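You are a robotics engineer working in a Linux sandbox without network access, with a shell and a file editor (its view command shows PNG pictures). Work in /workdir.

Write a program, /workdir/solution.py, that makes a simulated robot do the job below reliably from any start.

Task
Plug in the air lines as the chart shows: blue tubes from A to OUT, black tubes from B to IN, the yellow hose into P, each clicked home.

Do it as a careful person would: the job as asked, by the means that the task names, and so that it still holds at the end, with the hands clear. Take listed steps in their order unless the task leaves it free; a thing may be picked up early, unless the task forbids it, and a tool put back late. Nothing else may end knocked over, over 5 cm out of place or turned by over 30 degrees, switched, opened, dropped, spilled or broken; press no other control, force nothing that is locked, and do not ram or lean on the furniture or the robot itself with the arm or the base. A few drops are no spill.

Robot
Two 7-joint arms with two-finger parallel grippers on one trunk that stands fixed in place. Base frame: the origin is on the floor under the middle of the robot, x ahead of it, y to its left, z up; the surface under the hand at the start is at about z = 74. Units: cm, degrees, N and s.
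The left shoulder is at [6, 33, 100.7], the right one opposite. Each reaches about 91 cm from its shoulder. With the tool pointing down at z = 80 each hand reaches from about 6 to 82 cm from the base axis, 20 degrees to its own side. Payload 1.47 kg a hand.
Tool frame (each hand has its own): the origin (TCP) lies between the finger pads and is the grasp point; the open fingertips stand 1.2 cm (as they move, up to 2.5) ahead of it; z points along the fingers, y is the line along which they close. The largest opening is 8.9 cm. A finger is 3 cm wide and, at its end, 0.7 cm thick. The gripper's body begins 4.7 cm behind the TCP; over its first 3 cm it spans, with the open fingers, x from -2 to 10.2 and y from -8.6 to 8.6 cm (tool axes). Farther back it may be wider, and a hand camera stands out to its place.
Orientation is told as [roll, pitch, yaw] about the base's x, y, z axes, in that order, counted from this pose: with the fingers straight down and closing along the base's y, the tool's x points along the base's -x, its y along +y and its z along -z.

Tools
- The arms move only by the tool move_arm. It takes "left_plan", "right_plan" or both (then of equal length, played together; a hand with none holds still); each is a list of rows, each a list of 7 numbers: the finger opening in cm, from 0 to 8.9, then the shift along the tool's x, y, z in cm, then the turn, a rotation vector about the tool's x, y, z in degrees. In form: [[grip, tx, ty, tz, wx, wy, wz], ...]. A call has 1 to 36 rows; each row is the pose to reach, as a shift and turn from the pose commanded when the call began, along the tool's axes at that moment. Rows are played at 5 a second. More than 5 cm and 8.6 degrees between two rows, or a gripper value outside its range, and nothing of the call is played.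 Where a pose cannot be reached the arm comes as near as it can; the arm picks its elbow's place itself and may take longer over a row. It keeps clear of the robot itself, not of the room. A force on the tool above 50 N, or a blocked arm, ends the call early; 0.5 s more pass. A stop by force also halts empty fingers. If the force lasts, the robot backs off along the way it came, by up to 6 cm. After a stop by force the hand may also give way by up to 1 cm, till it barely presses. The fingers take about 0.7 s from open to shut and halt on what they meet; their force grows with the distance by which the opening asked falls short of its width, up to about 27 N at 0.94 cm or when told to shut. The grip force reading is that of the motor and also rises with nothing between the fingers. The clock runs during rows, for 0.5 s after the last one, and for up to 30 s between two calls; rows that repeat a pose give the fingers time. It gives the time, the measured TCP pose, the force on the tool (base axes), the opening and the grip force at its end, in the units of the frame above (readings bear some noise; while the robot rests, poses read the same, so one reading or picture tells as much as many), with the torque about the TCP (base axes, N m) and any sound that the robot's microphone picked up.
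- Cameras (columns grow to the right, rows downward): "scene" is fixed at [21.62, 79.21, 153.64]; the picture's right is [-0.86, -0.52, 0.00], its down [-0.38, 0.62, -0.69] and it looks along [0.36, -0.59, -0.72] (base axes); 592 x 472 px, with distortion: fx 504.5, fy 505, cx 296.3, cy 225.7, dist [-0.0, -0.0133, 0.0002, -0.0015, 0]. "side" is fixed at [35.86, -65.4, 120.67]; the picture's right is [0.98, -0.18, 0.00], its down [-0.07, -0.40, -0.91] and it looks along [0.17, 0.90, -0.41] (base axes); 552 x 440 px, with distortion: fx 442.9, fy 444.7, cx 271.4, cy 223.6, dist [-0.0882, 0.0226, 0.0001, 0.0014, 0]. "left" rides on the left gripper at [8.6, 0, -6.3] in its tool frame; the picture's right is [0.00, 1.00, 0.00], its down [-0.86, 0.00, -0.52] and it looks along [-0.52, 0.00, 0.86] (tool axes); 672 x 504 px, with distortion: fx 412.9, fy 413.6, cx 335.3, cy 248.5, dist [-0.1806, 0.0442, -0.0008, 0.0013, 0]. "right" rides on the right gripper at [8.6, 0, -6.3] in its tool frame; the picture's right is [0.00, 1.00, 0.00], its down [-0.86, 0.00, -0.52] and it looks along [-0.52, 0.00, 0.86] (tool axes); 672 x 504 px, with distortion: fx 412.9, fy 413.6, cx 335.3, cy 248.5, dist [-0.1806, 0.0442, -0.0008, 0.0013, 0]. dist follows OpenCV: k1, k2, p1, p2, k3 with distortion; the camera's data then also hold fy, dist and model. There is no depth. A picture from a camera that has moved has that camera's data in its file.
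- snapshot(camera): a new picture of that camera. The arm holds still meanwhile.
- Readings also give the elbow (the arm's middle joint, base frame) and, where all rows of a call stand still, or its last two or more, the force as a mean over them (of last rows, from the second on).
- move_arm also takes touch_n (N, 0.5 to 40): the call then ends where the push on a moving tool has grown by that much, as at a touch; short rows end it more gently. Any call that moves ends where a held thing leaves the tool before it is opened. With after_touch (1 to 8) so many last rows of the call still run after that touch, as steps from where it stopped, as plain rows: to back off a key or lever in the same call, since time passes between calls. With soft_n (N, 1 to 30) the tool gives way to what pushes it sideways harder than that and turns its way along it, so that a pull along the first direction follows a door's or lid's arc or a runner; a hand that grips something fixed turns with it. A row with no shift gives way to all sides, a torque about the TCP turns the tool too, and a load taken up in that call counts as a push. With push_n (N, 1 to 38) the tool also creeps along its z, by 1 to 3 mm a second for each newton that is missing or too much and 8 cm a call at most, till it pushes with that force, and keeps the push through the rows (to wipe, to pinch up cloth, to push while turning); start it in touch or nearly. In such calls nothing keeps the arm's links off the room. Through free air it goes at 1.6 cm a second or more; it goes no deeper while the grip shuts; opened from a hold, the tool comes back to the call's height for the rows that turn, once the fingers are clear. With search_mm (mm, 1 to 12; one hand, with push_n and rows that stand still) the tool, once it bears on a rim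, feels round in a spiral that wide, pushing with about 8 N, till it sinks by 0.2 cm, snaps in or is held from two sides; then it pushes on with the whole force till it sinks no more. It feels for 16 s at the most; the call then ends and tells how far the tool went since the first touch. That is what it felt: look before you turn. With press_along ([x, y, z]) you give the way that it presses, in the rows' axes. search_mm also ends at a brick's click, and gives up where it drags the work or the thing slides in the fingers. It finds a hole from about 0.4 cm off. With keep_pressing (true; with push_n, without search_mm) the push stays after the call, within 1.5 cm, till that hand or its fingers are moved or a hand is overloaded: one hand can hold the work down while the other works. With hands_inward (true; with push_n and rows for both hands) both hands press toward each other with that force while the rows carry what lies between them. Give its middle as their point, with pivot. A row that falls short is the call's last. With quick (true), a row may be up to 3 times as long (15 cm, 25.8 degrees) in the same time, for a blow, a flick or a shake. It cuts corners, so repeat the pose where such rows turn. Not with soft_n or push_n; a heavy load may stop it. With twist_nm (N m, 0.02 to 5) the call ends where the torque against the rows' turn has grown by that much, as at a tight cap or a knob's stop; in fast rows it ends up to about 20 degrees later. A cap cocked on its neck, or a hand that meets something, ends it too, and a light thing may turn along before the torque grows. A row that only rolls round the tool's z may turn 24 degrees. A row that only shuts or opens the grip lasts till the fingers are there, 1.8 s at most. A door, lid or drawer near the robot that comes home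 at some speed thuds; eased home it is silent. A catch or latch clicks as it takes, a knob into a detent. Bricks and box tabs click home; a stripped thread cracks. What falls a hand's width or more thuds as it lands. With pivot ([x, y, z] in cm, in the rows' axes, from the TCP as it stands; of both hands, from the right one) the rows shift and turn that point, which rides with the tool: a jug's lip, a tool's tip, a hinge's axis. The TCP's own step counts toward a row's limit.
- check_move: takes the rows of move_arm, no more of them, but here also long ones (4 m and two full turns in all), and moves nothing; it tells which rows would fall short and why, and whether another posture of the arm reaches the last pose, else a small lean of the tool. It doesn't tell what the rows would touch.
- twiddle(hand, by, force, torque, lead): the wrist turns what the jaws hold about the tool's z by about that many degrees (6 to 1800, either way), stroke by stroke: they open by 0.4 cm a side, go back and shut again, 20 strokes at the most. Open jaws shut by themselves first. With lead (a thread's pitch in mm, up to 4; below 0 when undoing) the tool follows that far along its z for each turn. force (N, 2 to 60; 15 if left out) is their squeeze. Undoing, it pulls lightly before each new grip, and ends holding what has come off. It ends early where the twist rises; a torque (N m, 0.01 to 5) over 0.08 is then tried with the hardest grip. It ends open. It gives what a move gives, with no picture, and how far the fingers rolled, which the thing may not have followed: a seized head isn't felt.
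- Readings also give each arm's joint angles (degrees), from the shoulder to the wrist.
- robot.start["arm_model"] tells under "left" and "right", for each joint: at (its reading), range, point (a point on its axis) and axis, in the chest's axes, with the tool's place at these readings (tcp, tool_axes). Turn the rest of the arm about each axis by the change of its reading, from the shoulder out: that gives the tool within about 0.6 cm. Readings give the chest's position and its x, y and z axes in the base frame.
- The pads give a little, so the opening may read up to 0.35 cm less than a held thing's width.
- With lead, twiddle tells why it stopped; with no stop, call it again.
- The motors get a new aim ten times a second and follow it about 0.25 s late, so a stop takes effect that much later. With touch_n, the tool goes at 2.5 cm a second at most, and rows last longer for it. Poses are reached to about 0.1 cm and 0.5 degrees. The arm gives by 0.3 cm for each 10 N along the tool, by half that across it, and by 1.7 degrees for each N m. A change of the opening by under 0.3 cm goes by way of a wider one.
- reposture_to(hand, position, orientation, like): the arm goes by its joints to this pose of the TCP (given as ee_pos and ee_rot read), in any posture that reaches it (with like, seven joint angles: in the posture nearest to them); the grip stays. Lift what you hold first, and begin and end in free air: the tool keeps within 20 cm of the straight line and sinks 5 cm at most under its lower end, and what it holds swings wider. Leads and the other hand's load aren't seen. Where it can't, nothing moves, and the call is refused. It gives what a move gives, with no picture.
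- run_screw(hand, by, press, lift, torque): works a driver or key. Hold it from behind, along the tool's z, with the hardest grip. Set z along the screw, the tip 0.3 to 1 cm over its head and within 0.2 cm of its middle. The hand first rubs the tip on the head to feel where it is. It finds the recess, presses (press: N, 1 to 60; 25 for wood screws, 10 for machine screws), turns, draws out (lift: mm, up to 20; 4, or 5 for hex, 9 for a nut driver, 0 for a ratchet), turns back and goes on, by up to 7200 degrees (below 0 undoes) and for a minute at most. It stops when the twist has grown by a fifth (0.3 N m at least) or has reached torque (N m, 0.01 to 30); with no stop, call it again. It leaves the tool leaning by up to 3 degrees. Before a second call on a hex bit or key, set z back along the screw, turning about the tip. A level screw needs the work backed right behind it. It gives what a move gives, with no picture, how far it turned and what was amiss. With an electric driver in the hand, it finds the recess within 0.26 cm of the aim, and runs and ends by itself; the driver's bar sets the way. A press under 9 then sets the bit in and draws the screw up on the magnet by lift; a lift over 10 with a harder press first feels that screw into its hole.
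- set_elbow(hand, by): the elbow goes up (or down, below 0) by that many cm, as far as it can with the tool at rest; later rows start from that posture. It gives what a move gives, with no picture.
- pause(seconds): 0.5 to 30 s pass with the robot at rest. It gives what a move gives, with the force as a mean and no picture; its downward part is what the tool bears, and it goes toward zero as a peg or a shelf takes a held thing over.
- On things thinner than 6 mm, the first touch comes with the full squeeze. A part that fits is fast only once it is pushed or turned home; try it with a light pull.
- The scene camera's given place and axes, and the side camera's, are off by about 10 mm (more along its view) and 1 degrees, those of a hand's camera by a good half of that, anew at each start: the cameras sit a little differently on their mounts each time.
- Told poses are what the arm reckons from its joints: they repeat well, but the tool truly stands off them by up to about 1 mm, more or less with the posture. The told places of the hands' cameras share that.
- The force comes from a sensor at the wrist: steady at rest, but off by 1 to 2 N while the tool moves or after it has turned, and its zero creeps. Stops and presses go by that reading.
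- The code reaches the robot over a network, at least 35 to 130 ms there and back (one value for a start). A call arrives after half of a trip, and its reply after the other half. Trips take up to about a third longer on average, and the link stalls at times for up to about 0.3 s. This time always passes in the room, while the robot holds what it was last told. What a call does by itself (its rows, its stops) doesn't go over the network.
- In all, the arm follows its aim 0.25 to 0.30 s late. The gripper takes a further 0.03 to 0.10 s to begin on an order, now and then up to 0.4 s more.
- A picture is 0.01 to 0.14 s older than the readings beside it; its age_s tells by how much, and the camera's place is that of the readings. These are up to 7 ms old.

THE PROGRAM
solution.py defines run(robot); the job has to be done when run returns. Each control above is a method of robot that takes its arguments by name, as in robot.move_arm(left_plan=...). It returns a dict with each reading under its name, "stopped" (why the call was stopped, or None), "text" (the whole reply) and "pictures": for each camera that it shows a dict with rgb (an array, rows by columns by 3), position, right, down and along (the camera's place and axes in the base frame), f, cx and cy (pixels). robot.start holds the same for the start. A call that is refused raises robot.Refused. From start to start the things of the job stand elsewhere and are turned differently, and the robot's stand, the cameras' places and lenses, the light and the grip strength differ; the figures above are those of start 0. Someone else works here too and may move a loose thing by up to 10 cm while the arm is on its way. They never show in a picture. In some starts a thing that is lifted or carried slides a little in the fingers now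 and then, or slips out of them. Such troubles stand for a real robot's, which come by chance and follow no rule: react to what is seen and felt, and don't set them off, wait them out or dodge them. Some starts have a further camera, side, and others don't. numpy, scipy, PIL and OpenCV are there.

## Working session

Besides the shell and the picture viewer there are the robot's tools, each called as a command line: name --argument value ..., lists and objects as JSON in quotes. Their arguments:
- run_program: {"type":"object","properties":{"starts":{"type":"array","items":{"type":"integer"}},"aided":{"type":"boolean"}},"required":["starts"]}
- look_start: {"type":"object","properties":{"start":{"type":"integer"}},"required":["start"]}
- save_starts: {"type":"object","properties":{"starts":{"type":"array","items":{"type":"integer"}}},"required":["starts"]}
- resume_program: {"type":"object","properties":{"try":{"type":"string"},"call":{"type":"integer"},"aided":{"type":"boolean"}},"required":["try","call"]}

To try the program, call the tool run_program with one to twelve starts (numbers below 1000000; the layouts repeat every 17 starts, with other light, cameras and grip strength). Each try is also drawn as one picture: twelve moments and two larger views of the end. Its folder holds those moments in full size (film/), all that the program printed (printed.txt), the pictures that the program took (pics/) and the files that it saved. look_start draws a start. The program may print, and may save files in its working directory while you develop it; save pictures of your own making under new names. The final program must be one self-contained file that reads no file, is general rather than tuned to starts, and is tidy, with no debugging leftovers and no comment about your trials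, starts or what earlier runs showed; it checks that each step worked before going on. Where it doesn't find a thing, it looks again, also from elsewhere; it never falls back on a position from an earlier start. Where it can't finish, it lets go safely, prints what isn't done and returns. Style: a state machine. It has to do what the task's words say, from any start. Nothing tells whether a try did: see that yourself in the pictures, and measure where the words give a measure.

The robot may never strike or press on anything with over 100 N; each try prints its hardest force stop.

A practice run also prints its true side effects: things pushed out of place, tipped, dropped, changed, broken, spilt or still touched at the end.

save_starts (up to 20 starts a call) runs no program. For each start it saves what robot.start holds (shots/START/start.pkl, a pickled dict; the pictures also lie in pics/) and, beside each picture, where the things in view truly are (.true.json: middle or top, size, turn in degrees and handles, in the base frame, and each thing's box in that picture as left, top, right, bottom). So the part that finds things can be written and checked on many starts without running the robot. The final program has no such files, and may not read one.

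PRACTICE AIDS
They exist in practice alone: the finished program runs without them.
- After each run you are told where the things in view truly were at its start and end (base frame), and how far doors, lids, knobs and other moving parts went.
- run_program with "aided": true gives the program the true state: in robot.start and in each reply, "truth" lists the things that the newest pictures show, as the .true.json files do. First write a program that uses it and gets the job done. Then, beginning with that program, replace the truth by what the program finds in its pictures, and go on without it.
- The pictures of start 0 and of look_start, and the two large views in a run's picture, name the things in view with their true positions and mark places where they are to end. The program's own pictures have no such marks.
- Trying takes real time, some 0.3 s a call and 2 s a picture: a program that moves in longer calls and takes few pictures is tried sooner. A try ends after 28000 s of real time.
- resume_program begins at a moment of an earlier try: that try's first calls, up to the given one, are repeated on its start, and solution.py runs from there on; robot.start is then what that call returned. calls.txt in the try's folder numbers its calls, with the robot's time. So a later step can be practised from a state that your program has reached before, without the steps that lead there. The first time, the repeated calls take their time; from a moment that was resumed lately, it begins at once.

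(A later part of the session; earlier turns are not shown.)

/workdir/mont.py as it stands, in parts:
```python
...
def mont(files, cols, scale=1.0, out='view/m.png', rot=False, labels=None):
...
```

```bash
cd /workdir; cat geo.py cal1.py cal2.py o1.py mont.py show.py pr.py e2.py
```

```text
import numpy as np, cv2, pickle, json
def K(p): return np.array([[p['f'],0,p['cx']],[0,p.get('fy',p['f']),p['cy']],[0,0,1.]])
def ray(p,uv):
    n=cv2.undistortPoints(np.array(uv,float).reshape(-1,1,2),K(p),np.array(p['dist'],float)).reshape(-1,2)
    R=np.array([p['right'],p['down'],p['along']]).T
    d=np.c_[n,np.ones(len(n))]@R.T
    return d/np.linalg.norm(d,axis=1,keepdims=True)
def tri(ps,uvs):
    A=0;b=0
    for p,uv in zip(ps,uvs):
        d=ray(p,uv)[0];M=np.eye(3)-np.outer(d,d);A=A+M;b=b+M@np.array(p['position'])
    return np.linalg.solve(A,b)
import numpy as np, cv2, pickle, sys
from geo import *
from scipy import ndimage as ndi
from scipy.optimize import least_squares
from scipy.spatial.transform import Rotation as Rot
def blueness(rgb):
    f=cv2.GaussianBlur(rgb.astype(np.float32),(0,0),0.7)+4
    b=np.log(f[...,2]/f[...,0]); return b-np.median(b)
def holes(pic):
    rgb=pic['rgb']; b=blueness(rgb); m=b>0.62
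    filled=ndi.binary_fill_holes(m); lab,n=ndi.label(filled&~m); out=[]
    big,_=ndi.label(filled)
    for i,sl in enumerate(ndi.find_objects(lab),1):
        h=lab==i; a=h.sum(); ring=(big==big[h][0]); A=ring.sum()
        if a<5 or not 0.04<a/A<0.5: continue
        ys,xs=np.nonzero(ring)
        if xs.min()==0 or ys.min()==0 or xs.max()==rgb.shape[1]-1 or ys.max()==rgb.shape[0]-1: continue
        f=rgb.astype(np.float32); c=f[...,2]-f[...,0]*np.exp(np.median(np.log((f[...,2]+4)/(f[...,0]+4))))
        g=cv2.dilate(h.astype(np.uint8),np.ones((3,3),np.uint8),iterations=1+(a>60))>0
        lev=np.median(c[ring&~g]) if (ring&~g).any() else c[ring].max()
        w=np.clip(1-c/(0.75*lev),0,0.66)*g
        yy,xx=np.nonzero(g); ww=w[g]
        out.append(((xx*ww).sum()/ww.sum(),(yy*ww).sum()/ww.sum(),a,A))
    return out
def proj(p,X,e=np.zeros(6)):
    R=np.array([p['right'],p['down'],p['along']]).T
    c=np.array(p['position'])+R@e[:3]; R=R@Rot.from_rotvec(e[3:]).as_matrix()
    Y=(np.atleast_2d(X)-c)@R
    return cv2.projectPoints(Y,np.zeros(3),np.zeros(3),K(p),np.array(p['dist'],float))[0].reshape(-1,2),Y
if __name__=='__main__':
    log=pickle.load(open('runs/003_start0/log.pkl','rb'))[:18]
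    P0=np.array([[65,y,79] for y in (47.5,35.5,25,20,15,10,5,-6,-18)],float)
    obs=[]
    for k,(c,rep) in enumerate(log):
        p=rep['pictures'][c]; H=holes(p); uv,Y=proj(p,P0)
        for h in H:
            d=np.linalg.norm(uv-h[:2],axis=1); j=d.argmin()
            if d[j]<30 and abs(Y[j,0]/Y[j,2])<1.2: obs.append((k,int(c=='right'),j,h[:2],h[2]))
    print(len(obs))
    def res(x):
        P=x[12:].reshape(-1,3)
        return np.concatenate([proj(log[k][1]['pictures'][log[k][0]],P[j],x[6*a:6*a+6])[0][0]-uv for k,a,j,uv,_ in obs])
    r=least_squares(res,np.r_[np.zeros(12),P0.ravel()],loss='soft_l1',f_scale=0.5)
    np.set_printoptions(precision=3,suppress=True,linewidth=200)
    print(r.x[:3],np.degrees(r.x[3:6]),r.x[6:9],np.degrees(r.x[9:12])); print(r.x[12:].reshape(-1,3))
    e=res(r.x).reshape(-1,2); print(e.std(0))
    for k in range(18): print(k,[(int(o[2]),tuple(ee.round(1).tolist())) for o,ee in zip(obs,e) if o[0]==k])
from cal1 import *
import itertools
log=pickle.load(open('runs/003_start0/log.pkl','rb'))[:18]
T=np.array([[65,y,79.8] for y in (48,36,24.8,20,15,10,5.2,-6,-18)],float)
obs=[]
for k,(c,rep) in enumerate(log):
    p=rep['pictures'][c]; H=holes(p); uv,Y=proj(p,T)
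    for h in H:
        d=np.linalg.norm(uv-h[:2],axis=1); j=d.argmin()
        if d[j]<30 and abs(Y[j,0]/Y[j,2])<1.2: obs.append((k,int(c=='right'),j,h[:2],h[2]))
np.set_printoptions(precision=2,suppress=True,linewidth=200)
def fit(ks,nuis):
    O=[o for o in obs if o[0] in ks]
    def ports(x):
        c,s=np.cos(x[3]),np.sin(x[3]); d=T[:,1]-15
        return np.c_[x[0]-s*d,x[1]+c*d,np.full(9,x[2])]
    def res(x):
        P=ports(x[12:16]); out=[]
        for i,k in enumerate(ks):
            oo=[o for o in O if o[0]==k]; a=oo[0][1]; e=x[6*a:6*a+6].copy()
            if nuis: e=e+x[16+6*i:22+6*i]
            out.append(((proj(log[k][1]['pictures'][log[k][0]],P[[o[2] for o in oo]],e)[0]-[o[3] for o in oo])/(0.2 if nuis else 0.6)).ravel())
        out.append(x[:12]/np.tile([.6,.6,.6,.012,.012,.012],2))
        if nuis: out.append(x[16:]/np.tile([.04,.04,.04,.001,.001,.001],len(ks)))
        return np.concatenate(out)
    r=least_squares(res,np.r_[np.zeros(12),65,15,79,0,np.zeros(6*len(ks) if nuis else 0)],loss='soft_l1',f_scale=2)
    print(ks,nuis,r.x[:3],np.degrees(r.x[3:6]),r.x[6:9],np.degrees(r.x[9:12]),r.x[12:15],np.degrees(r.x[15]).round(2))
for n in (0,1):
    fit(list(range(18)),n); fit([1,2,3,6,10,11,12,15],n); fit([0,4,5,7,9,13,14,16],n); fit([1,2,4,5,6,10,12,13,14,15],n); fit([2,3,6,11,12,16],n)
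from cal1 import *
E={'left':np.r_[0.54,0.151,-0.721,np.radians([-0.901,-0.416,0])],'right':np.r_[0.176,0.512,0.055,np.radians([-0.415,-0.263,-0.223])]}
d=pickle.load(open('shots/0/start.pkl','rb'))['pictures']
def ortho(p,e,z,x0=20,x1=100,y0=-70,y1=100,s=0.1):
    xs=np.arange(x1,x0,-s); ys=np.arange(y1,y0,-s)
    X=np.stack(np.meshgrid(xs,ys,indexing='ij'),-1).reshape(-1,2); X=np.c_[X,np.full(len(X),z)]
    R=np.array([p['right'],p['down'],p['along']]).T
    c=np.array(p['position'])+R@e[:3]; R=R@Rot.from_rotvec(e[3:]).as_matrix(); Y=(X-c)@R
    n=Y[:,:2]/Y[:,2:]; r2=(n**2).sum(1,keepdims=True); k=p['dist']; uv=n*(1+k[0]*r2+k[1]*r2**2)*[p['f'],p['fy']]+[p['cx'],p['cy']]
    uv[(Y[:,2]<0)|(r2[:,0]>2)]=-10
    return cv2.remap(p['rgb'],uv.reshape(len(xs),len(ys),2).astype(np.float32),None,cv2.INTER_LINEAR)
a=ortho(d['left'],E['left'],74.0); b=ortho(d['right'],E['right'],74.0)
a[:,900:]=b[:,900:]
for x in range(20,100,10): cv2.line(a,(0,(100-x)*10),(30,(100-x)*10),(255,0,0)); cv2.putText(a,str(x),(30,(100-x)*10),0,.5,(255,0,0))
for y in range(-70,100,10): cv2.line(a,((100-y)*10,0),((100-y)*10,30),(255,0,0)); cv2.putText(a,str(y),((100-y)*10,40),0,.5,(255,0,0))
cv2.imwrite('view/a.png',a[...,::-1])
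log=pickle.load(open('runs/003_start0/log.pkl','rb'))
from mont import mont
mont([log[k][1]['pictures'][log[k][0]]['rgb'][...,::-1].copy() for k in (7,6,8,17,15,3)],3,1,'view/b.png',labels=(7,6,8,17,15,3))
import sys, cv2, numpy as np
def mont(files, cols, scale=1.0, out='view/m.png', rot=False, labels=None):
    ims=[]
    for i,f in enumerate(files):
        im=cv2.imread(f) if isinstance(f,str) else f
        if rot: im=im[::-1,::-1].copy()
        im=cv2.resize(im,None,fx=scale,fy=scale,interpolation=cv2.INTER_AREA if scale<1 else cv2.INTER_CUBIC)
        cv2.putText(im,str(labels[i] if labels else i),(5,20),0,0.6,(0,0,255),2)
        ims.append(im)
    h=max(i.shape[0] for i in ims); w=max(i.shape[1] for i in ims)
    rows=(len(ims)+cols-1)//cols
    M=np.zeros((rows*h,cols*w,3),np.uint8)
    for k,im in enumerate(ims):
        M[k//cols*h:k//cols*h+im.shape[0],k%cols*w:k%cols*w+im.shape[1]]=im
    cv2.imwrite(out,M)
import sys,glob,re
from mont import *
run=sys.argv[1]; kinds=sys.argv[2].split(','); a,b=int(sys.argv[3]),int(sys.argv[4]); cols=int(sys.argv[5]); sc=float(sys.argv[6])
f=[x for x in sorted(glob.glob(f'runs/{run}*/pics/*.png')) if any(k in x.split('/')[-1] for k in kinds) and not x.split('/')[-1].startswith('000')][a:b]
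g=[cv2.imread(x)[::-1,::-1].copy() if ('left' in x or 'right' in x) else cv2.imread(x) for x in f]
mont(g,cols,sc,'view/b.png',labels=[x.split('/')[-1][:-4] for x in f])
import re,sys,glob
for l in open(glob.glob(f'runs/{sys.argv[1]}*/printed.txt')[0]):
    if 'snap ' in l and '[(' in l:
        ps=re.findall(r"\('(\w+)', (\[[^\]]*\]), ([-\d.]+), (\d+)",l)
        print('       ',l.split()[1],[' '.join(p) for p in ps if eval(sys.argv[2],{'c':p[0],'p':eval(p[1])})])
    else: print(re.sub(r'stopped in row (\d+).*',r'STOP \1',l.rstrip())[:int(sys.argv[3]) if len(sys.argv)>3 else 420])
def lookat(tgt,dist,r,p,y,vpx=0):
    R=RPY(r,p,y); al=R@np.array([-0.52,0,0.855]); dn=R@np.array([-0.855,0,-0.52])
    d=al+vpx*dn; d/=np.linalg.norm(d)
    c=np.array(tgt)-dist*d
    return c-R@np.array([8.6,0,-6.3]),R
def run(robot):
    d=Dev(robot); L='left'; Rr='right'
    for tgt,dist,r,p,y in [((65,30,79),34,0,-20,0),((65,22,79),26,0,-35,0),((65,25,79),28,0,-20,30),((65,25,79),28,0,-20,-25),((65,25,79),28,-20,-20,-10),((65,25,79),28,20,-20,10),((65,20,79),28,0,0,0),((65,15,79),22,0,-30,0),((65,42,79),24,0,-30,0)]:
        q,R=lookat(tgt,dist,r,p,y,0.1); print(q)
        d.go(L,[(q,R)]); d.snap(L)
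    d.go(L,[((40,45,100),RPY(0,0,0))])
    for tgt,dist,r,p,y in [((65,0,79),34,0,-20,0),((65,5,79),26,0,-35,0),((65,0,79),28,0,-20,20),((65,0,79),28,0,-20,-30),((65,0,79),28,-20,-20,-10),((65,0,79),28,20,-20,10),((65,-3,79),28,0,0,0),((65,10,79),22,0,-30,0),((65,-12,79),24,0,-30,0)]:
        q,R=lookat(tgt,dist,r,p,y,0.1); print(q)
        d.go(Rr,[(q,R)]); d.snap(Rr)
    d.go(Rr,[((40,-15,100),RPY(0,0,0))])
    d.go(L,[((50.05,34.7,84),RPY(0,0,81))],grip=3.0)
    d.go(L,[((50.05,34.7,76.7),RPY(0,0,81))])
    d.go(L,[((50.05,34.7,76.7),RPY(0,0,81))],grip=0,hold=3,full=True); d.snap(L)
    d.go(L,[((50.05,34.7,84),RPY(0,0,81))]); d.snap(L);d.snap('side')
    d.go(L,[((55,47,84),RPY(0,0,0))],v=2); d.snap(L);d.snap('side'); d.snap(Rr)
    d.go(L,[((59,47,80.8),RPY(0,0,0))],v=2); d.snap(L);d.snap('side'); d.snap('scene')
```

```bash
cd /workdir; ls shots/0 shots/0/pics start0 start0/pics pics | head -60; python3 -c "
import pickle
for n in list(range(34))+[38,41,50]:
    d=pickle.load(open(f'shots/{n}/start.pkl','rb'))
    p=d['pictures']
    print(n,list(p),[p[c]['rgb'].shape[:2] for c in p],round(p['left']['f']),p['left'].get('dist'),d['left_ee_pos'],d['right_ee_pos'],d['chest position'])
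"; cat shots/0/pics/000_scene.true.json | head -c 3000
```

```text
pics:

shots/0:
pics
start.pkl

shots/0/pics:
000_left.json
000_left.png
000_left.true.json
000_right.json
000_right.png
000_right.true.json
000_scene.json
000_scene.png
000_scene.true.json
000_side.json
000_side.png
000_side.true.json

start0:
pics

start0/pics:
000_left.json
000_left.png
000_right.json
000_right.png
000_scene.json
000_scene.png
000_side.json
000_side.png
0 ['scene', 'right', 'left', 'side'] [(472, 592), (504, 672), (504, 672), (440, 552)] 413 [-0.1806  0.0442 -0.0008  0.0013  0.    ] [37.52, 27.17, 114.07] [38.44, -7.43, 110.3] [0.0, -0.0, 100.71]
1 ['scene', 'right', 'left', 'side'] [(472, 592), (504, 672), (504, 672), (440, 552)] 413 [-0.1806  0.0442 -0.0008  0.0013  0.    ] [44.25, 49.07, 103.71] [46.16, 2.81, 107.25] [-0.02, 0.0, 100.68]
2 ['scene', 'right', 'left', 'side'] [(472, 592), (504, 672), (504, 672), (440, 552)] 413 [-0.1806  0.0442 -0.0008  0.0013  0.    ] [38.56, 25.51, 110.06] [38.1, -9.06, 111.1] [0.01, -0.0, 100.71]
3 ['scene', 'right', 'left', 'side'] [(472, 592), (504, 672), (504, 672), (440, 552)] 413 [-0.1806  0.0442 -0.0008  0.0013  0.    ] [39.46, 48.09, 107.57] [46.27, -1.75, 112.78] [-0.0, 0.01, 100.68]
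4 ['scene', 'right', 'left', 'side'] [(472, 592), (504, 672), (504, 672), (440, 552)] 413 [-0.1806  0.0442 -0.0008  0.0013  0.    ] [47.0, 32.12, 103.72] [38.98, -3.66, 106.12] [-0.01, -0.0, 100.69]
5 ['scene', 'right', 'left', 'side'] [(472, 592), (504, 672), (504, 672), (440, 552)] 413 [-0.1806  0.0442 -0.0008  0.0013  0.    ] [38.49, 25.68, 107.96] [44.0, -14.42, 105.77] [-0.0, -0.01, 100.7]
6 ['scene', 'right', 'left', 'side'] [(472, 592), (504, 672), (504, 672), (440, 552)] 413 [-0.1806  0.0442 -0.0008  0.0013  0.    ] [40.46, 22.42, 106.05] [38.41, -7.58, 106.57] [-0.0, -0.0, 100.7]
7 ['scene', 'right', 'left', 'side'] [(472, 592), (504, 672), (504, 672), (440, 552)] 413 [-0.1806  0.0442 -0.0008  0.0013  0.    ] [36.96, 27.83, 108.44] [37.7, -10.6, 110.09] [0.02, -0.0, 100.7]
8 ['scene', 'right', 'left', 'side'] [(472, 592), (504, 672), (504, 672), (440, 552)] 413 [-0.1806  0.0442 -0.0008  0.0013  0.    ] [42.9, 47.61, 106.62] [46.31, 0.23, 106.1] [0.01, -0.01, 100.7]
9 ['scene', 'right', 'left', 'side'] [(472, 592), (504, 672), (504, 672), (440, 552)] 413 [-0.1806  0.0442 -0.0008  0.0013  0.    ] [39.07, 50.79, 106.75] [39.13, 1.5, 112.14] [0.01, -0.02, 100.69]
10 ['scene', 'right', 'left', 'side'] [(472, 592), (504, 672), (504, 672), (440, 552)] 413 [-0.1806  0.0442 -0.0008  0.0013  0.    ] [38.5, 51.2, 111.56] [38.72, 5.9, 106.14] [0.01, 0.0, 100.69]
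11 ['scene', 'right', 'left', 'side'] [(472, 592), (504, 672), (504, 672), (440, 552)] 413 [-0.1806  0.0442 -0.0008  0.0013  0.    ] [39.26, 24.49, 108.4] [37.45, -11.75, 111.86] [-0.0, 0.01, 100.69]
12 ['scene', 'right', 'left', 'side'] [(472, 592), (504, 672), (504, 672), (440, 552)] 413 [-0.1806  0.0442 -0.0008  0.0013  0.    ] [43.32, 43.43, 107.48] [38.9, -4.54, 109.1] [-0.01, -0.01, 100.7]
13 ['scene', 'right', 'left', 'side'] [(472, 592), (504, 672), (504, 672), (440, 552)] 413 [-0.1806  0.0442 -0.0008  0.0013  0.    ] [34.13, 19.19, 113.06] [37.05, -12.61, 108.39] [0.0, 0.01, 100.7]
14 ['scene', 'right', 'left', 'side'] [(472, 592), (504, 672), (504, 672), (440, 552)] 413 [-0.1806  0.0442 -0.0008  0.0013  0.    ] [37.74, 26.76, 111.08] [37.53, -11.34, 114.17] [-0.0, -0.01, 100.7]
15 ['scene', 'right', 'left', 'side'] [(472, 592), (504, 672), (504, 672), (440, 552)] 413 [-0.1806  0.0442 -0.0008  0.0013  0.    ] [40.46, 38.1, 110.71] [38.69, -6.22, 109.65] [0.01, -0.01, 100.73]
16 ['scene', 'right', 'left', 'side'] [(472, 592), (504, 672), (504, 672), (440, 552)] 413 [-0.1806  0.0442 -0.0008  0.0013  0.    ] [37.24, 27.5, 106.74] [38.13, -9.03, 113.62] [0.0, 0.0, 100.7]
17 ['scene', 'right', 'left', 'side'] [(472, 592), (504, 672), (504, 672), (440, 552)] 413 [-0.1806  0.0442 -0.0008  0.0013  0.    ] [42.03, 36.6, 103.99] [38.32, -8.05, 109.96] [-0.0, 0.01, 100.69]
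18 ['scene', 'right', 'left', 'side'] [(472, 592), (504, 672), (504, 672), (440, 552)] 413 [-0.1806  0.0442 -0.0008  0.0013  0.    ] [37.15, 52.24, 112.42] [39.14, 2.11, 110.41] [-0.0, -0.02, 100.69]
19 ['scene', 'right', 'left', 'side'] [(472, 592), (504, 672), (504, 672), (440, 552)] 413 [-0.1806  0.0442 -0.0008  0.0013  0.    ] [37.07, 27.7, 114.17] [49.81, -8.51, 104.14] [0.02, -0.02, 100.71]
20 ['scene', 'right', 'left', 'side'] [(472, 592), (504, 672), (504, 672), (440, 552)] 413 [-0.1806  0.0442 -0.0008  0.0013  0.    ] [44.5, 46.12, 104.73] [45.86, 6.07, 104.66] [0.01, 0.0, 100.69]
21 ['scene', 'right', 'left', 'side'] [(472, 592), (504, 672), (504, 672), (440, 552)] 413 [-0.1806  0.0442 -0.0008  0.0013  0.    ] [38.39, 25.91, 108.4] [39.05, -2.88, 105.14] [0.01, -0.02, 100.71]
22 ['scene', 'right', 'left', 'side'] [(472, 592), (504, 672), (504, 672), (440, 552)] 413 [-0.1806  0.0442 -0.0008  0.0013  0.    ] [38.38, 25.95, 113.59] [51.3, -8.45, 103.56] [-0.0, -0.01, 100.71]
23 ['scene', 'right', 'left', 'side'] [(472, 592), (504, 672), (504, 672), (440, 552)] 413 [-0.1806  0.0442 -0.0008  0.0013  0.    ] [40.47, 22.49, 110.37] [48.39, -9.95, 108.25] [0.01, -0.02, 100.71]
24 ['scene', 'right', 'left', 'side'] [(472, 592), (504, 672), (504, 672), (440, 552)] 413 [-0.1806  0.0442 -0.0008  0.0013  0.    ] [40.6, 22.26, 105.95] [37.64, -10.94, 106.94] [-0.02, 0.0, 100.72]
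25 ['scene', 'right', 'left', 'side'] [(472, 592), (504, 672), (504, 672), (440, 552)] 413 [-0.1806  0.0442 -0.0008  0.0013  0.    ] [40.18, 38.63, 108.31] [39.15, 0.77, 111.65] [0.0, -0.0, 100.7]
26 ['scene', 'right', 'left', 'side'] [(472, 592), (504, 672), (504, 672), (440, 552)] 413 [-0.1806  0.0442 -0.0008  0.0013  0.    ] [34.5, 36.22, 111.31] [46.26, 1.27, 106.73] [0.01, -0.01, 100.72]
27 ['scene', 'right', 'left', 'side'] [(472, 592), (504, 672), (504, 672), (440, 552)] 413 [-0.1806  0.0442 -0.0008  0.0013  0.    ] [20.48, 70.39, 110.09] [46.18, -1.69, 105.2] [-0.01, 0.01, 100.7]
28 ['scene', 'right', 'left', 'side'] [(472, 592), (504, 672), (504, 672), (440, 552)] 413 [-0.1806  0.0442 -0.0008  0.0013  0.    ] [36.14, 14.96, 111.39] [37.46, -11.36, 108.08] [0.01, -0.0, 100.71]
29 ['scene', 'right', 'left', 'side'] [(472, 592), (504, 672), (504, 672), (440, 552)] 413 [-0.1806  0.0442 -0.0008  0.0013  0.    ] [39.24, 39.25, 110.94] [38.52, -7.12, 107.46] [0.0, 0.01, 100.69]
30 ['scene', 'right', 'left', 'side'] [(472, 592), (504, 672), (504, 672), (440, 552)] 413 [-0.1806  0.0442 -0.0008  0.0013  0.    ] [36.12, 15.08, 109.28] [43.11, -16.82, 104.56] [-0.0, -0.01, 100.7]
31 ['scene', 'right', 'left', 'side'] [(472, 592), (504, 672), (504, 672), (440, 552)] 413 [-0.1806  0.0442 -0.0008  0.0013  0.    ] [38.67, 25.45, 107.42] [38.31, -8.0, 112.07] [-0.0, -0.01, 100.7]
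32 ['scene', 'right', 'left', 'side'] [(472, 592), (504, 672), (504, 672), (440, 552)] 413 [-0.1806  0.0442 -0.0008  0.0013  0.    ] [44.59, 39.57, 105.92] [38.29, -8.15, 108.61] [0.02, 0.02, 100.69]
33 ['scene', 'right', 'left', 'side'] [(472, 592), (504, 672), (504, 672), (440, 552)] 413 [-0.1806  0.0442 -0.0008  0.0013  0.    ] [39.01, 24.76, 110.09] [38.65, -6.42, 105.74] [0.01, 0.0, 100.69]
38 ['scene', 'right', 'left', 'side'] [(472, 592), (504, 672), (504, 672), (440, 552)] 413 [-0.1806  0.0442 -0.0008  0.0013  0.    ] [46.53, 36.29, 109.95] [38.55, -6.76, 107.79] [0.0, -0.0, 100.71]
41 ['scene', 'right', 'left', 'side'] [(472, 592), (504, 672), (504, 672), (440, 552)] 413 [-0.1806  0.0442 -0.0008  0.0013  0.    ] [40.36, 22.66, 109.98] [45.2, -9.87, 103.81] [-0.01, 0.0, 100.69]
50 ['scene', 'right', 'left', 'side'] [(472, 592), (504, 672), (504, 672), (440, 552)] 413 [-0.1806  0.0442 -0.0008  0.0013  0.    ] [38.8, 25.33, 112.88] [38.46, -7.25, 107.65] [-0.02, 0.0, 100.69]
{"time_s": 0.0, "things": [{"name": "blue air tube", "centre": [38.3, 25.3, 74.4], "corners": [[42.1, 5.7, 74.7], [42.1, 5.7, 74.7], [34.6, 44.9, 74.7], [34.6, 44.9, 74.7]], "top_z": 74.7, "box": [341, 231, 399, 399]}, {"name": "blue air plug", "centre": [42.6, 3.3, 74.7], "size": [1.5, 1.5, 4.9], "yaw": -169.0, "tilt": 90, "foot_top_z": [73.7, 75.7], "box": [395, 216, 405, 233]}, {"name": "blue air plug", "centre": [34.1, 47.2, 74.7], "size": [1.5, 1.5, 4.9], "yaw": 11.0, "tilt": 90, "foot_top_z": [73.7, 75.7], "box": [332, 398, 346, 429]}, {"name": "black air tube", "centre": [57.2, 34.5, 74.4], "corners": [[60.8, 14.8, 74.7], [60.8, 14.8, 74.7], [52.4, 53.8, 74.7], [52.4, 53.8, 74.7]], "top_z": 74.7, "box": [221, 224, 302, 389]}, {"name": "black air plug", "centre": [61.0, 12.5, 74.7], "size":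 [1.5, 1.5, 4.9], "yaw": -174.0, "tilt": 90, "foot_top_z": [73.7, 75.7], "box": [299, 210, 311, 227]}, {"name": "black air plug", "centre": [51.8, 56.1, 74.7], "size": [1.5, 1.5, 4.9], "yaw": 14.0, "tilt": 90, "foot_top_z": [73.7, 75.7], "box": [208, 389, 225, 419]}, {"name": "blue air tube", "centre": [46.9, 12.9, 74.4], "corners": [[43.7, -6.8, 74.7], [49.8, 32.7, 74.7], [49.8, 32.7, 74.7], [43.7, -6.8, 74.7]], "top_z": 74.7, "box": [302, 194, 414, 306]}, {"name": "blue air plug", "centre": [43.3, -9.1, 74.7], "size": [1.5, 1.5, 4.9], "yaw": 171.0, "tilt": 90, "foot_top_z": [73.7, 75.7], "box": [411, 183, 425, 197]}, {"name": "blue air plug", "centre": [50.1, 35.0, 74.7], "size": [1.5, 1.5, 4.9], "yaw": -9.0, "tilt": 90, "foot_top_z": [73.7, 75.7], "box": [284, 304, 305, 324]}, {"name": "black air tube", "centre": [57.6, 27.7, 74.6], "corners": [[54.8, 7.9, 74.7], [59.3, 47.6, 74.7], [59.3, 47.6, 74.7], [54.8, 7.9, 74.7]], "top_z": 74.9, "box": [212, 215, 342, 342]}, {"name": "black air plug", "centre": [54.4, 5.5, 74.7], "size": [1.5, 1.5, 4.9], "yaw": 169.0, "tilt": 90, "foot_top_z": [73.7, 75.7], "box": [338, 203, 355, 218]}, {"name": "black air plug", "centre": [59.4, 49.9, 74.7], "size": [1.5, 1.5, 4.9], "yaw": -3.0, "tilt": 90, "foot_top_z": [73.7, 75.7], "box": [193, 340, 215, 364]}, {"name": "yellow air hose", "centre": [50.8, -20.2, 74.8], "corners": [[44.1, -25.4, 74.4], [66.8, -27.5, 77.0], [57.3, -9.3, 74.8], [44.0, -11.5, 74.4]], "top_z": 77.1, "box": [364, 111, 444, 185]}, {"name": "yellow air plug", "centre": [59.6, -9.3, 74.8], "size": [1.8, 1.8, 4.9], "yaw": -90.0, "tilt": 90, "foot_top_z": [73.7, 76.0], "box": [347, 160, 367, 171]}]}
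```

View /workdir/start0/pics/000_scene.png

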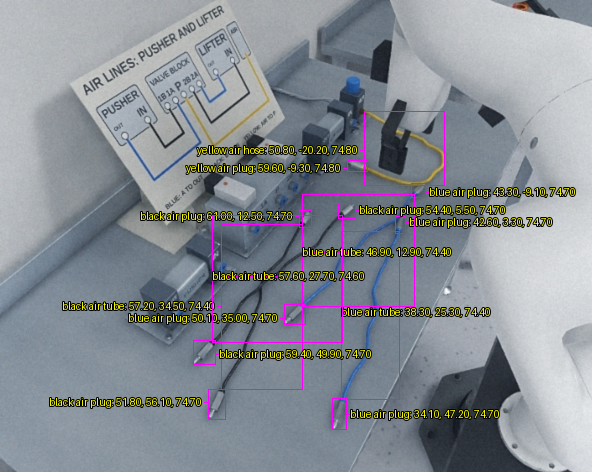

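```bash
cd /workdir; cat > lay.py <<'EOF'
import json,glob,numpy as np,pickle,cv2
from mont import mont
def truth(n):
    T={}
    for f in glob.glob(f'shots/{n}/pics/*.true.json'):
        for t in json.load(open(f))['things']: T[(t['name'],tuple(t['centre']))]=t
    return list(T.values())
def bench(n):
    for t in truth(n):
        if t['name']=='yellow air hose':
            c=max(t['corners'],key=lambda p:p[2]); return c[0]-1.8,c[1]+42.5
if __name__=='__main__':
    for n in range(17):
        X0,Y0=bench(n); print(n,round(X0,1),round(Y0,1),end=' | ')
        for t in truth(n):
            if 'plug' in t['name']: print(t['name'][:3],np.round(np.array(t['centre'][:2])-[X0,Y0]).astype(int).tolist(),int((t['yaw']+270)%360-180),end='; ')
        print()
EOF
python3 lay.py; python3 -c "
from mont import *
mont([f'shots/{n}/pics/000_scene.png' for n in range(17,26)],3,0.9,'view/a.png',labels=list(range(17,26)))"
```

```text
0 65.0 15.0 | blu [-22, -12] -79; blu [-31, 32] 101; bla [-4, -2] -84; bla [-13, 41] 104; blu [-22, -24] -99; blu [-15, 20] 81; bla [-11, -10] -101; bla [-6, 35] 87; yel [-5, -24] 0; 
1 55.0 25.0 | blu [-22, -17] -84; blu [-27, 27] 96; bla [-11, -7] -102; bla [-8, 37] 85; blu [-1, -10] -66; blu [-14, 33] 111; bla [-5, -15] -89; bla [-5, 29] 92; yel [-4, -27] -7; 
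2 60.0 10.0 | blu [-25, -23] -83; blu [-30, 21] 97; bla [-3, -4] -84; bla [-8, 41] 96; blu [-15, -21] -94; blu [-12, 24] 86; bla [-6, -12] -85; bla [-10, 33] 95; yel [-4, -26] 2; 
3 60.0 25.0 | blu [-25, -15] -83; blu [-30, 30] 97; bla [-17, -3] -97; bla [-12, 42] 83; blu [-15, -22] -97; blu [-10, 22] 84; bla [-2, -8] -86; bla [-5, 37] 94; yel [-8, -24] -5; 
4 65.0 15.0 | blu [-20, -6] -84; blu [-23, 38] 89; bla [-26, -18] -94; bla [-17, 25] 68; blu [-14, -7] -99; blu [-3, 37] 73; bla [-16, -18] -118; bla [-19, 22] 129; yel [-6, -30] 0; 
5 60.0 10.0 | blu [-22, -22] -88; blu [-24, 23] 92; bla [-18, -9] -85; bla [-22, 36] 95; blu [-4, -15] -90; blu [-4, 30] 90; bla [-8, -12] -89; bla [-8, 33] 91; yel [-3, -29] 6; 
6 65.0 10.0 | blu [-26, -6] -99; blu [-16, 37] 77; bla [-25, -20] -99; bla [-18, 24] 86; blu [-1, -16] -85; blu [-15, 25] 123; bla [-8, -14] -85; bla [-7, 30] 87; yel [-3, -24] -1; 
7 60.0 10.0 | blu [-23, -3] -97; blu [-19, 41] 87; bla [-18, -16] -77; bla [-28, 27] 103; blu [-16, -24] -92; blu [-15, 21] 88; bla [-7, -12] -82; bla [-13, 33] 98; yel [-10, -26] 6; 
8 60.0 20.0 | blu [-23, -16] -89; blu [-24, 29] 91; bla [-17, -19] -87; bla [-19, 26] 93; blu [-2, -6] -90; blu [-1, 39] 90; bla [-7, -21] -86; bla [-10, 24] 94; yel [-4, -30] 0; 
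9 55.0 25.0 | blu [-20, -7] -83; blu [-25, 37] 97; bla [-16, -23] -90; bla [-16, 22] 90; blu [-4, -4] -81; blu [-6, 41] 90; bla [-6, -16] -94; bla [-3, 29] 85; yel [-8, -30] -3; 
10 60.0 25.0 | blu [-18, -23] -93; blu [-20, 22] 92; bla [-23, -14] -113; bla [-18, 29] 98; blu [-11, -21] -99; blu [-5, 23] 86; bla [-1, -4] -85; bla [-5, 40] 95; yel [-8, -28] 1; 
11 65.0 5.0 | blu [-24, -9] -88; blu [-25, 35] 92; bla [-21, -22] -92; bla [-19, 23] 88; blu [-1, -6] -81; blu [-9, 38] 100; bla [-5, -16] -88; bla [-6, 28] 90; yel [-6, -24] -5; 
12 55.0 15.0 | blu [-22, -24] -79; blu [-30, 20] 101; bla [-18, -8] -94; bla [-14, 37] 86; blu [-13, -17] -103; blu [-3, 26] 81; bla [-5, -9] -76; bla [-9, 36] 87; yel [-3, -29] -7; 
13 65.0 5.0 | blu [-26, -5] -102; blu [-17, 39] 78; bla [-25, -24] -100; bla [-17, 20] 80; blu [-12, -10] -90; blu [-12, 34] 90; bla [-6, -4] -96; bla [-2, 41] 84; yel [-5, -28] 7; 
14 60.0 10.0 | blu [-25, -9] -89; blu [-26, 36] 91; bla [-5, -9] -84; bla [-12, 35] 102; blu [-13, -15] -79; blu [-22, 29] 101; bla [-1, -24] -87; bla [-3, 21] 93; yel [-4, -29] -7; 
15 60.0 15.0 | blu [-20, -4] -94; blu [-15, 41] 84; bla [-12, -23] -95; bla [-16, 21] 101; blu [-5, -7] -91; blu [-5, 37] 89; bla [-18, -20] -95; bla [-10, 24] 75; yel [-3, -31] -2; 
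16 60.0 10.0 | blu [-22, -18] -89; blu [-23, 27] 91; bla [-20, -18] -98; bla [-17, 27] 89; blu [-17, -20] -95; blu [-13, 24] 85; bla [-1, -10] -81; bla [-8, 34] 99; yel [-7, -23] 3; 
```

View /workdir/view/a.png

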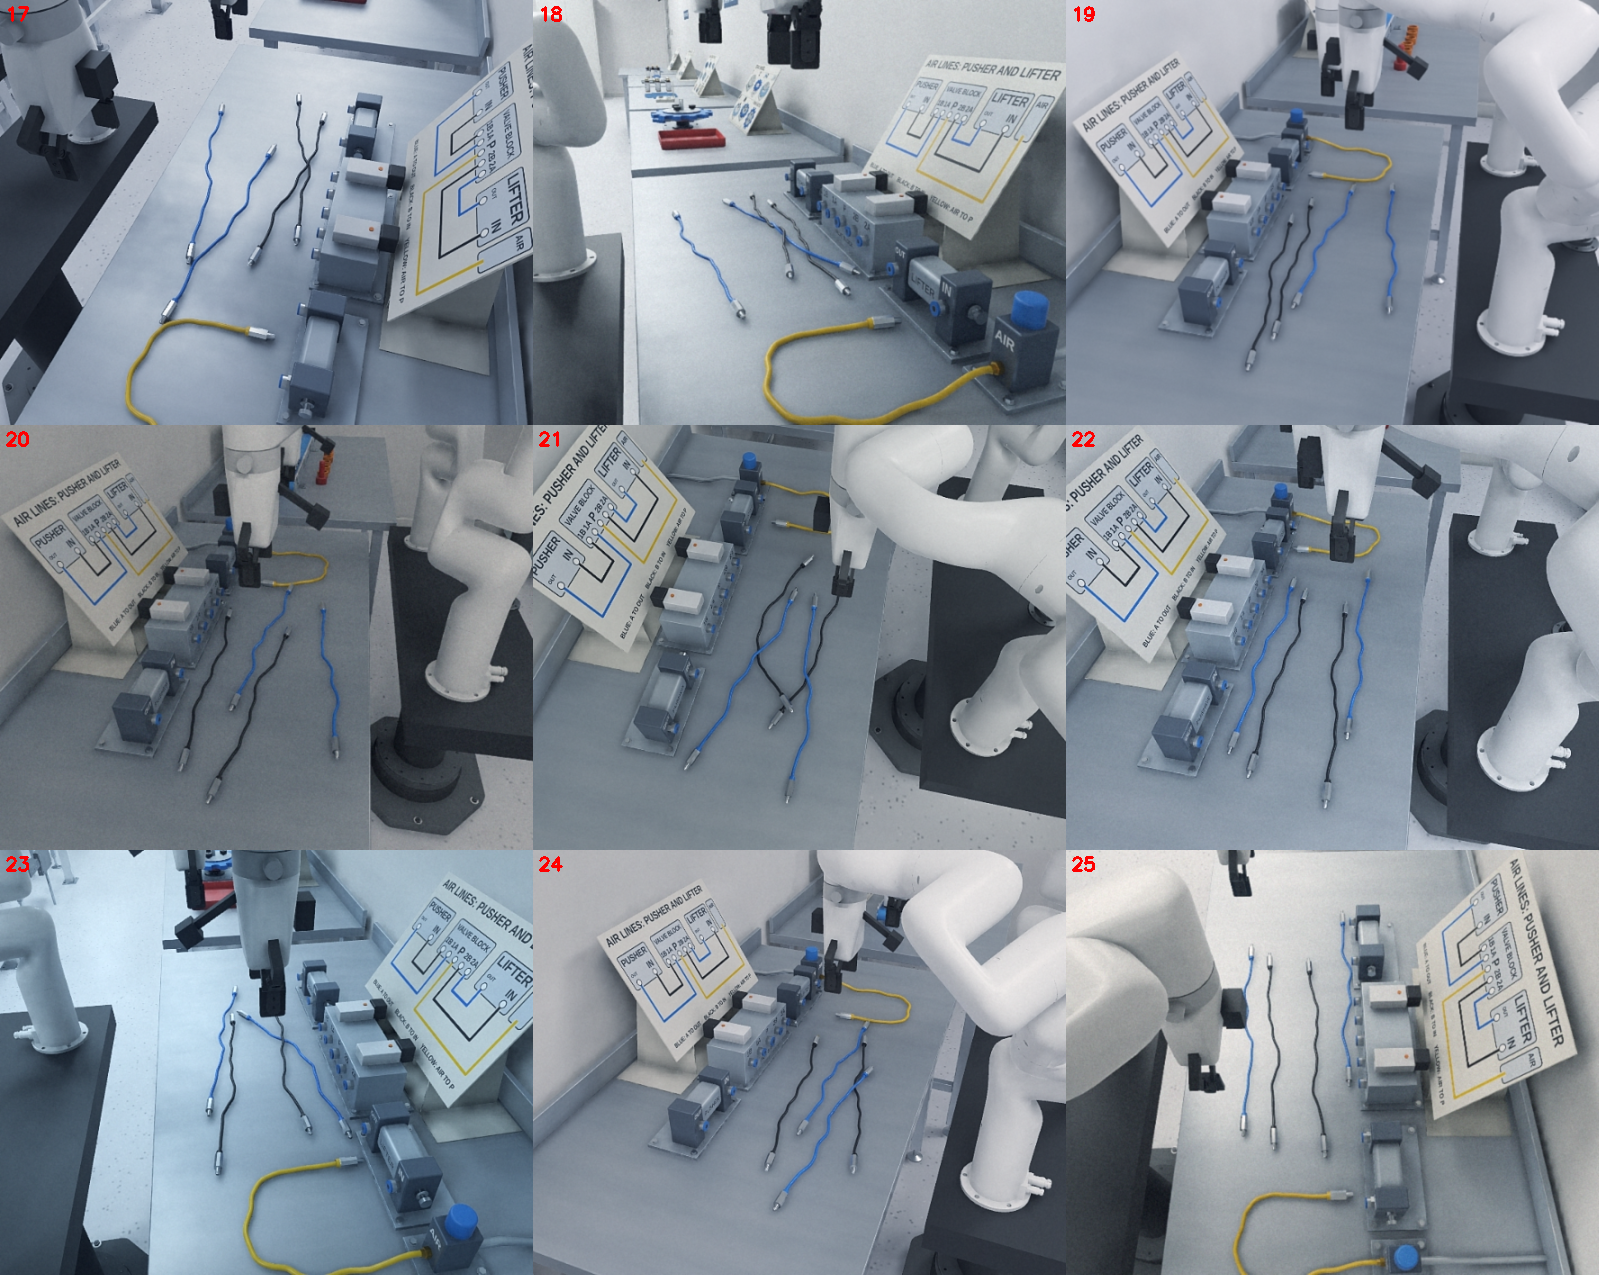

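```bash
cd /workdir; python3 -c "
import pickle,numpy as np
d=pickle.load(open('shots/0/start.pkl','rb'))
m=d['arm_model']['left']
print(m)
print([k for k in d])
print({k:v for k,v in d['pictures']['left'].items() if k!='rgb'})
"; python3 -c "
from mont import *
mont([f'shots/{n}/pics/000_{c}.png' for n in (18,21,25) for c in ('left','right')],2,1.0,'view/a.png',rot=True,labels=[18,18,21,21,25,25])"
```

```text
{'at': [84.99, -48.31, -40.83, 112.53, -30.56, 105.41, -133.78], 'range': [[-175.0, 175.0], [-116.0, 118.0], [-175.0, 175.0], [-3.0, 181.0], [-175.0, 175.0], [-95.0, 178.0], [-175.0, 175.0]], 'point': [[6.0, 33.0, 0.0], [6.0, 33.0, 0.0], [4.09, 54.8, 19.49], [7.74, 52.46, 22.45], [32.19, 32.65, 38.04], [32.19, 32.65, 38.04], [37.48, 27.18, 28.35]], 'axis': [[0.0, 0.0, -1.0], [0.9962, 0.0874, 0.0], [0.0652, -0.7439, -0.6651], [0.7158, 0.4993, -0.4882], [-0.6672, 0.6954, -0.2671], [0.7212, 0.6928, 0.0021], [-0.0025, -0.0004, 1.0]], 'slides': [False, False, False, False, False, False, False], 'tcp': [37.51, 27.18, 13.37], 'tool_axes': [[-1.0, -0.0013, -0.0025], [-0.0013, 1.0, 0.0004], [0.0025, 0.0004, -1.0]]}
['stopped', 'text', 'time_s', 'left_ee_pos', 'left_ee_rot', 'left_force', 'left_ft_torque', 'left_gripper_width', 'left_finger_force', 'left_joint angles', 'left_elbow', 'right_ee_pos', 'right_ee_rot', 'right_force', 'right_ft_torque', 'right_gripper_width', 'right_finger_force', 'right_joint angles', 'right_elbow', 'chest position', 'chest axes', 'pictures', 'arm_model']
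{'position': array([ 28.89,  27.09, 120.38]), 'right': array([-1.8e-03,  1.0e+00,  4.0e-04]), 'down': array([0.8539, 0.0012, 0.5205]), 'along': array([ 0.5205,  0.0013, -0.8539]), 'f': 412.9, 'cx': 335.3, 'cy': 248.5, 'fy': 413.6, 'dist': array([-0.1806,  0.0442, -0.0008,  0.0013,  0.    ]), 'model': 'radial', 'age_s': 0.014}
```

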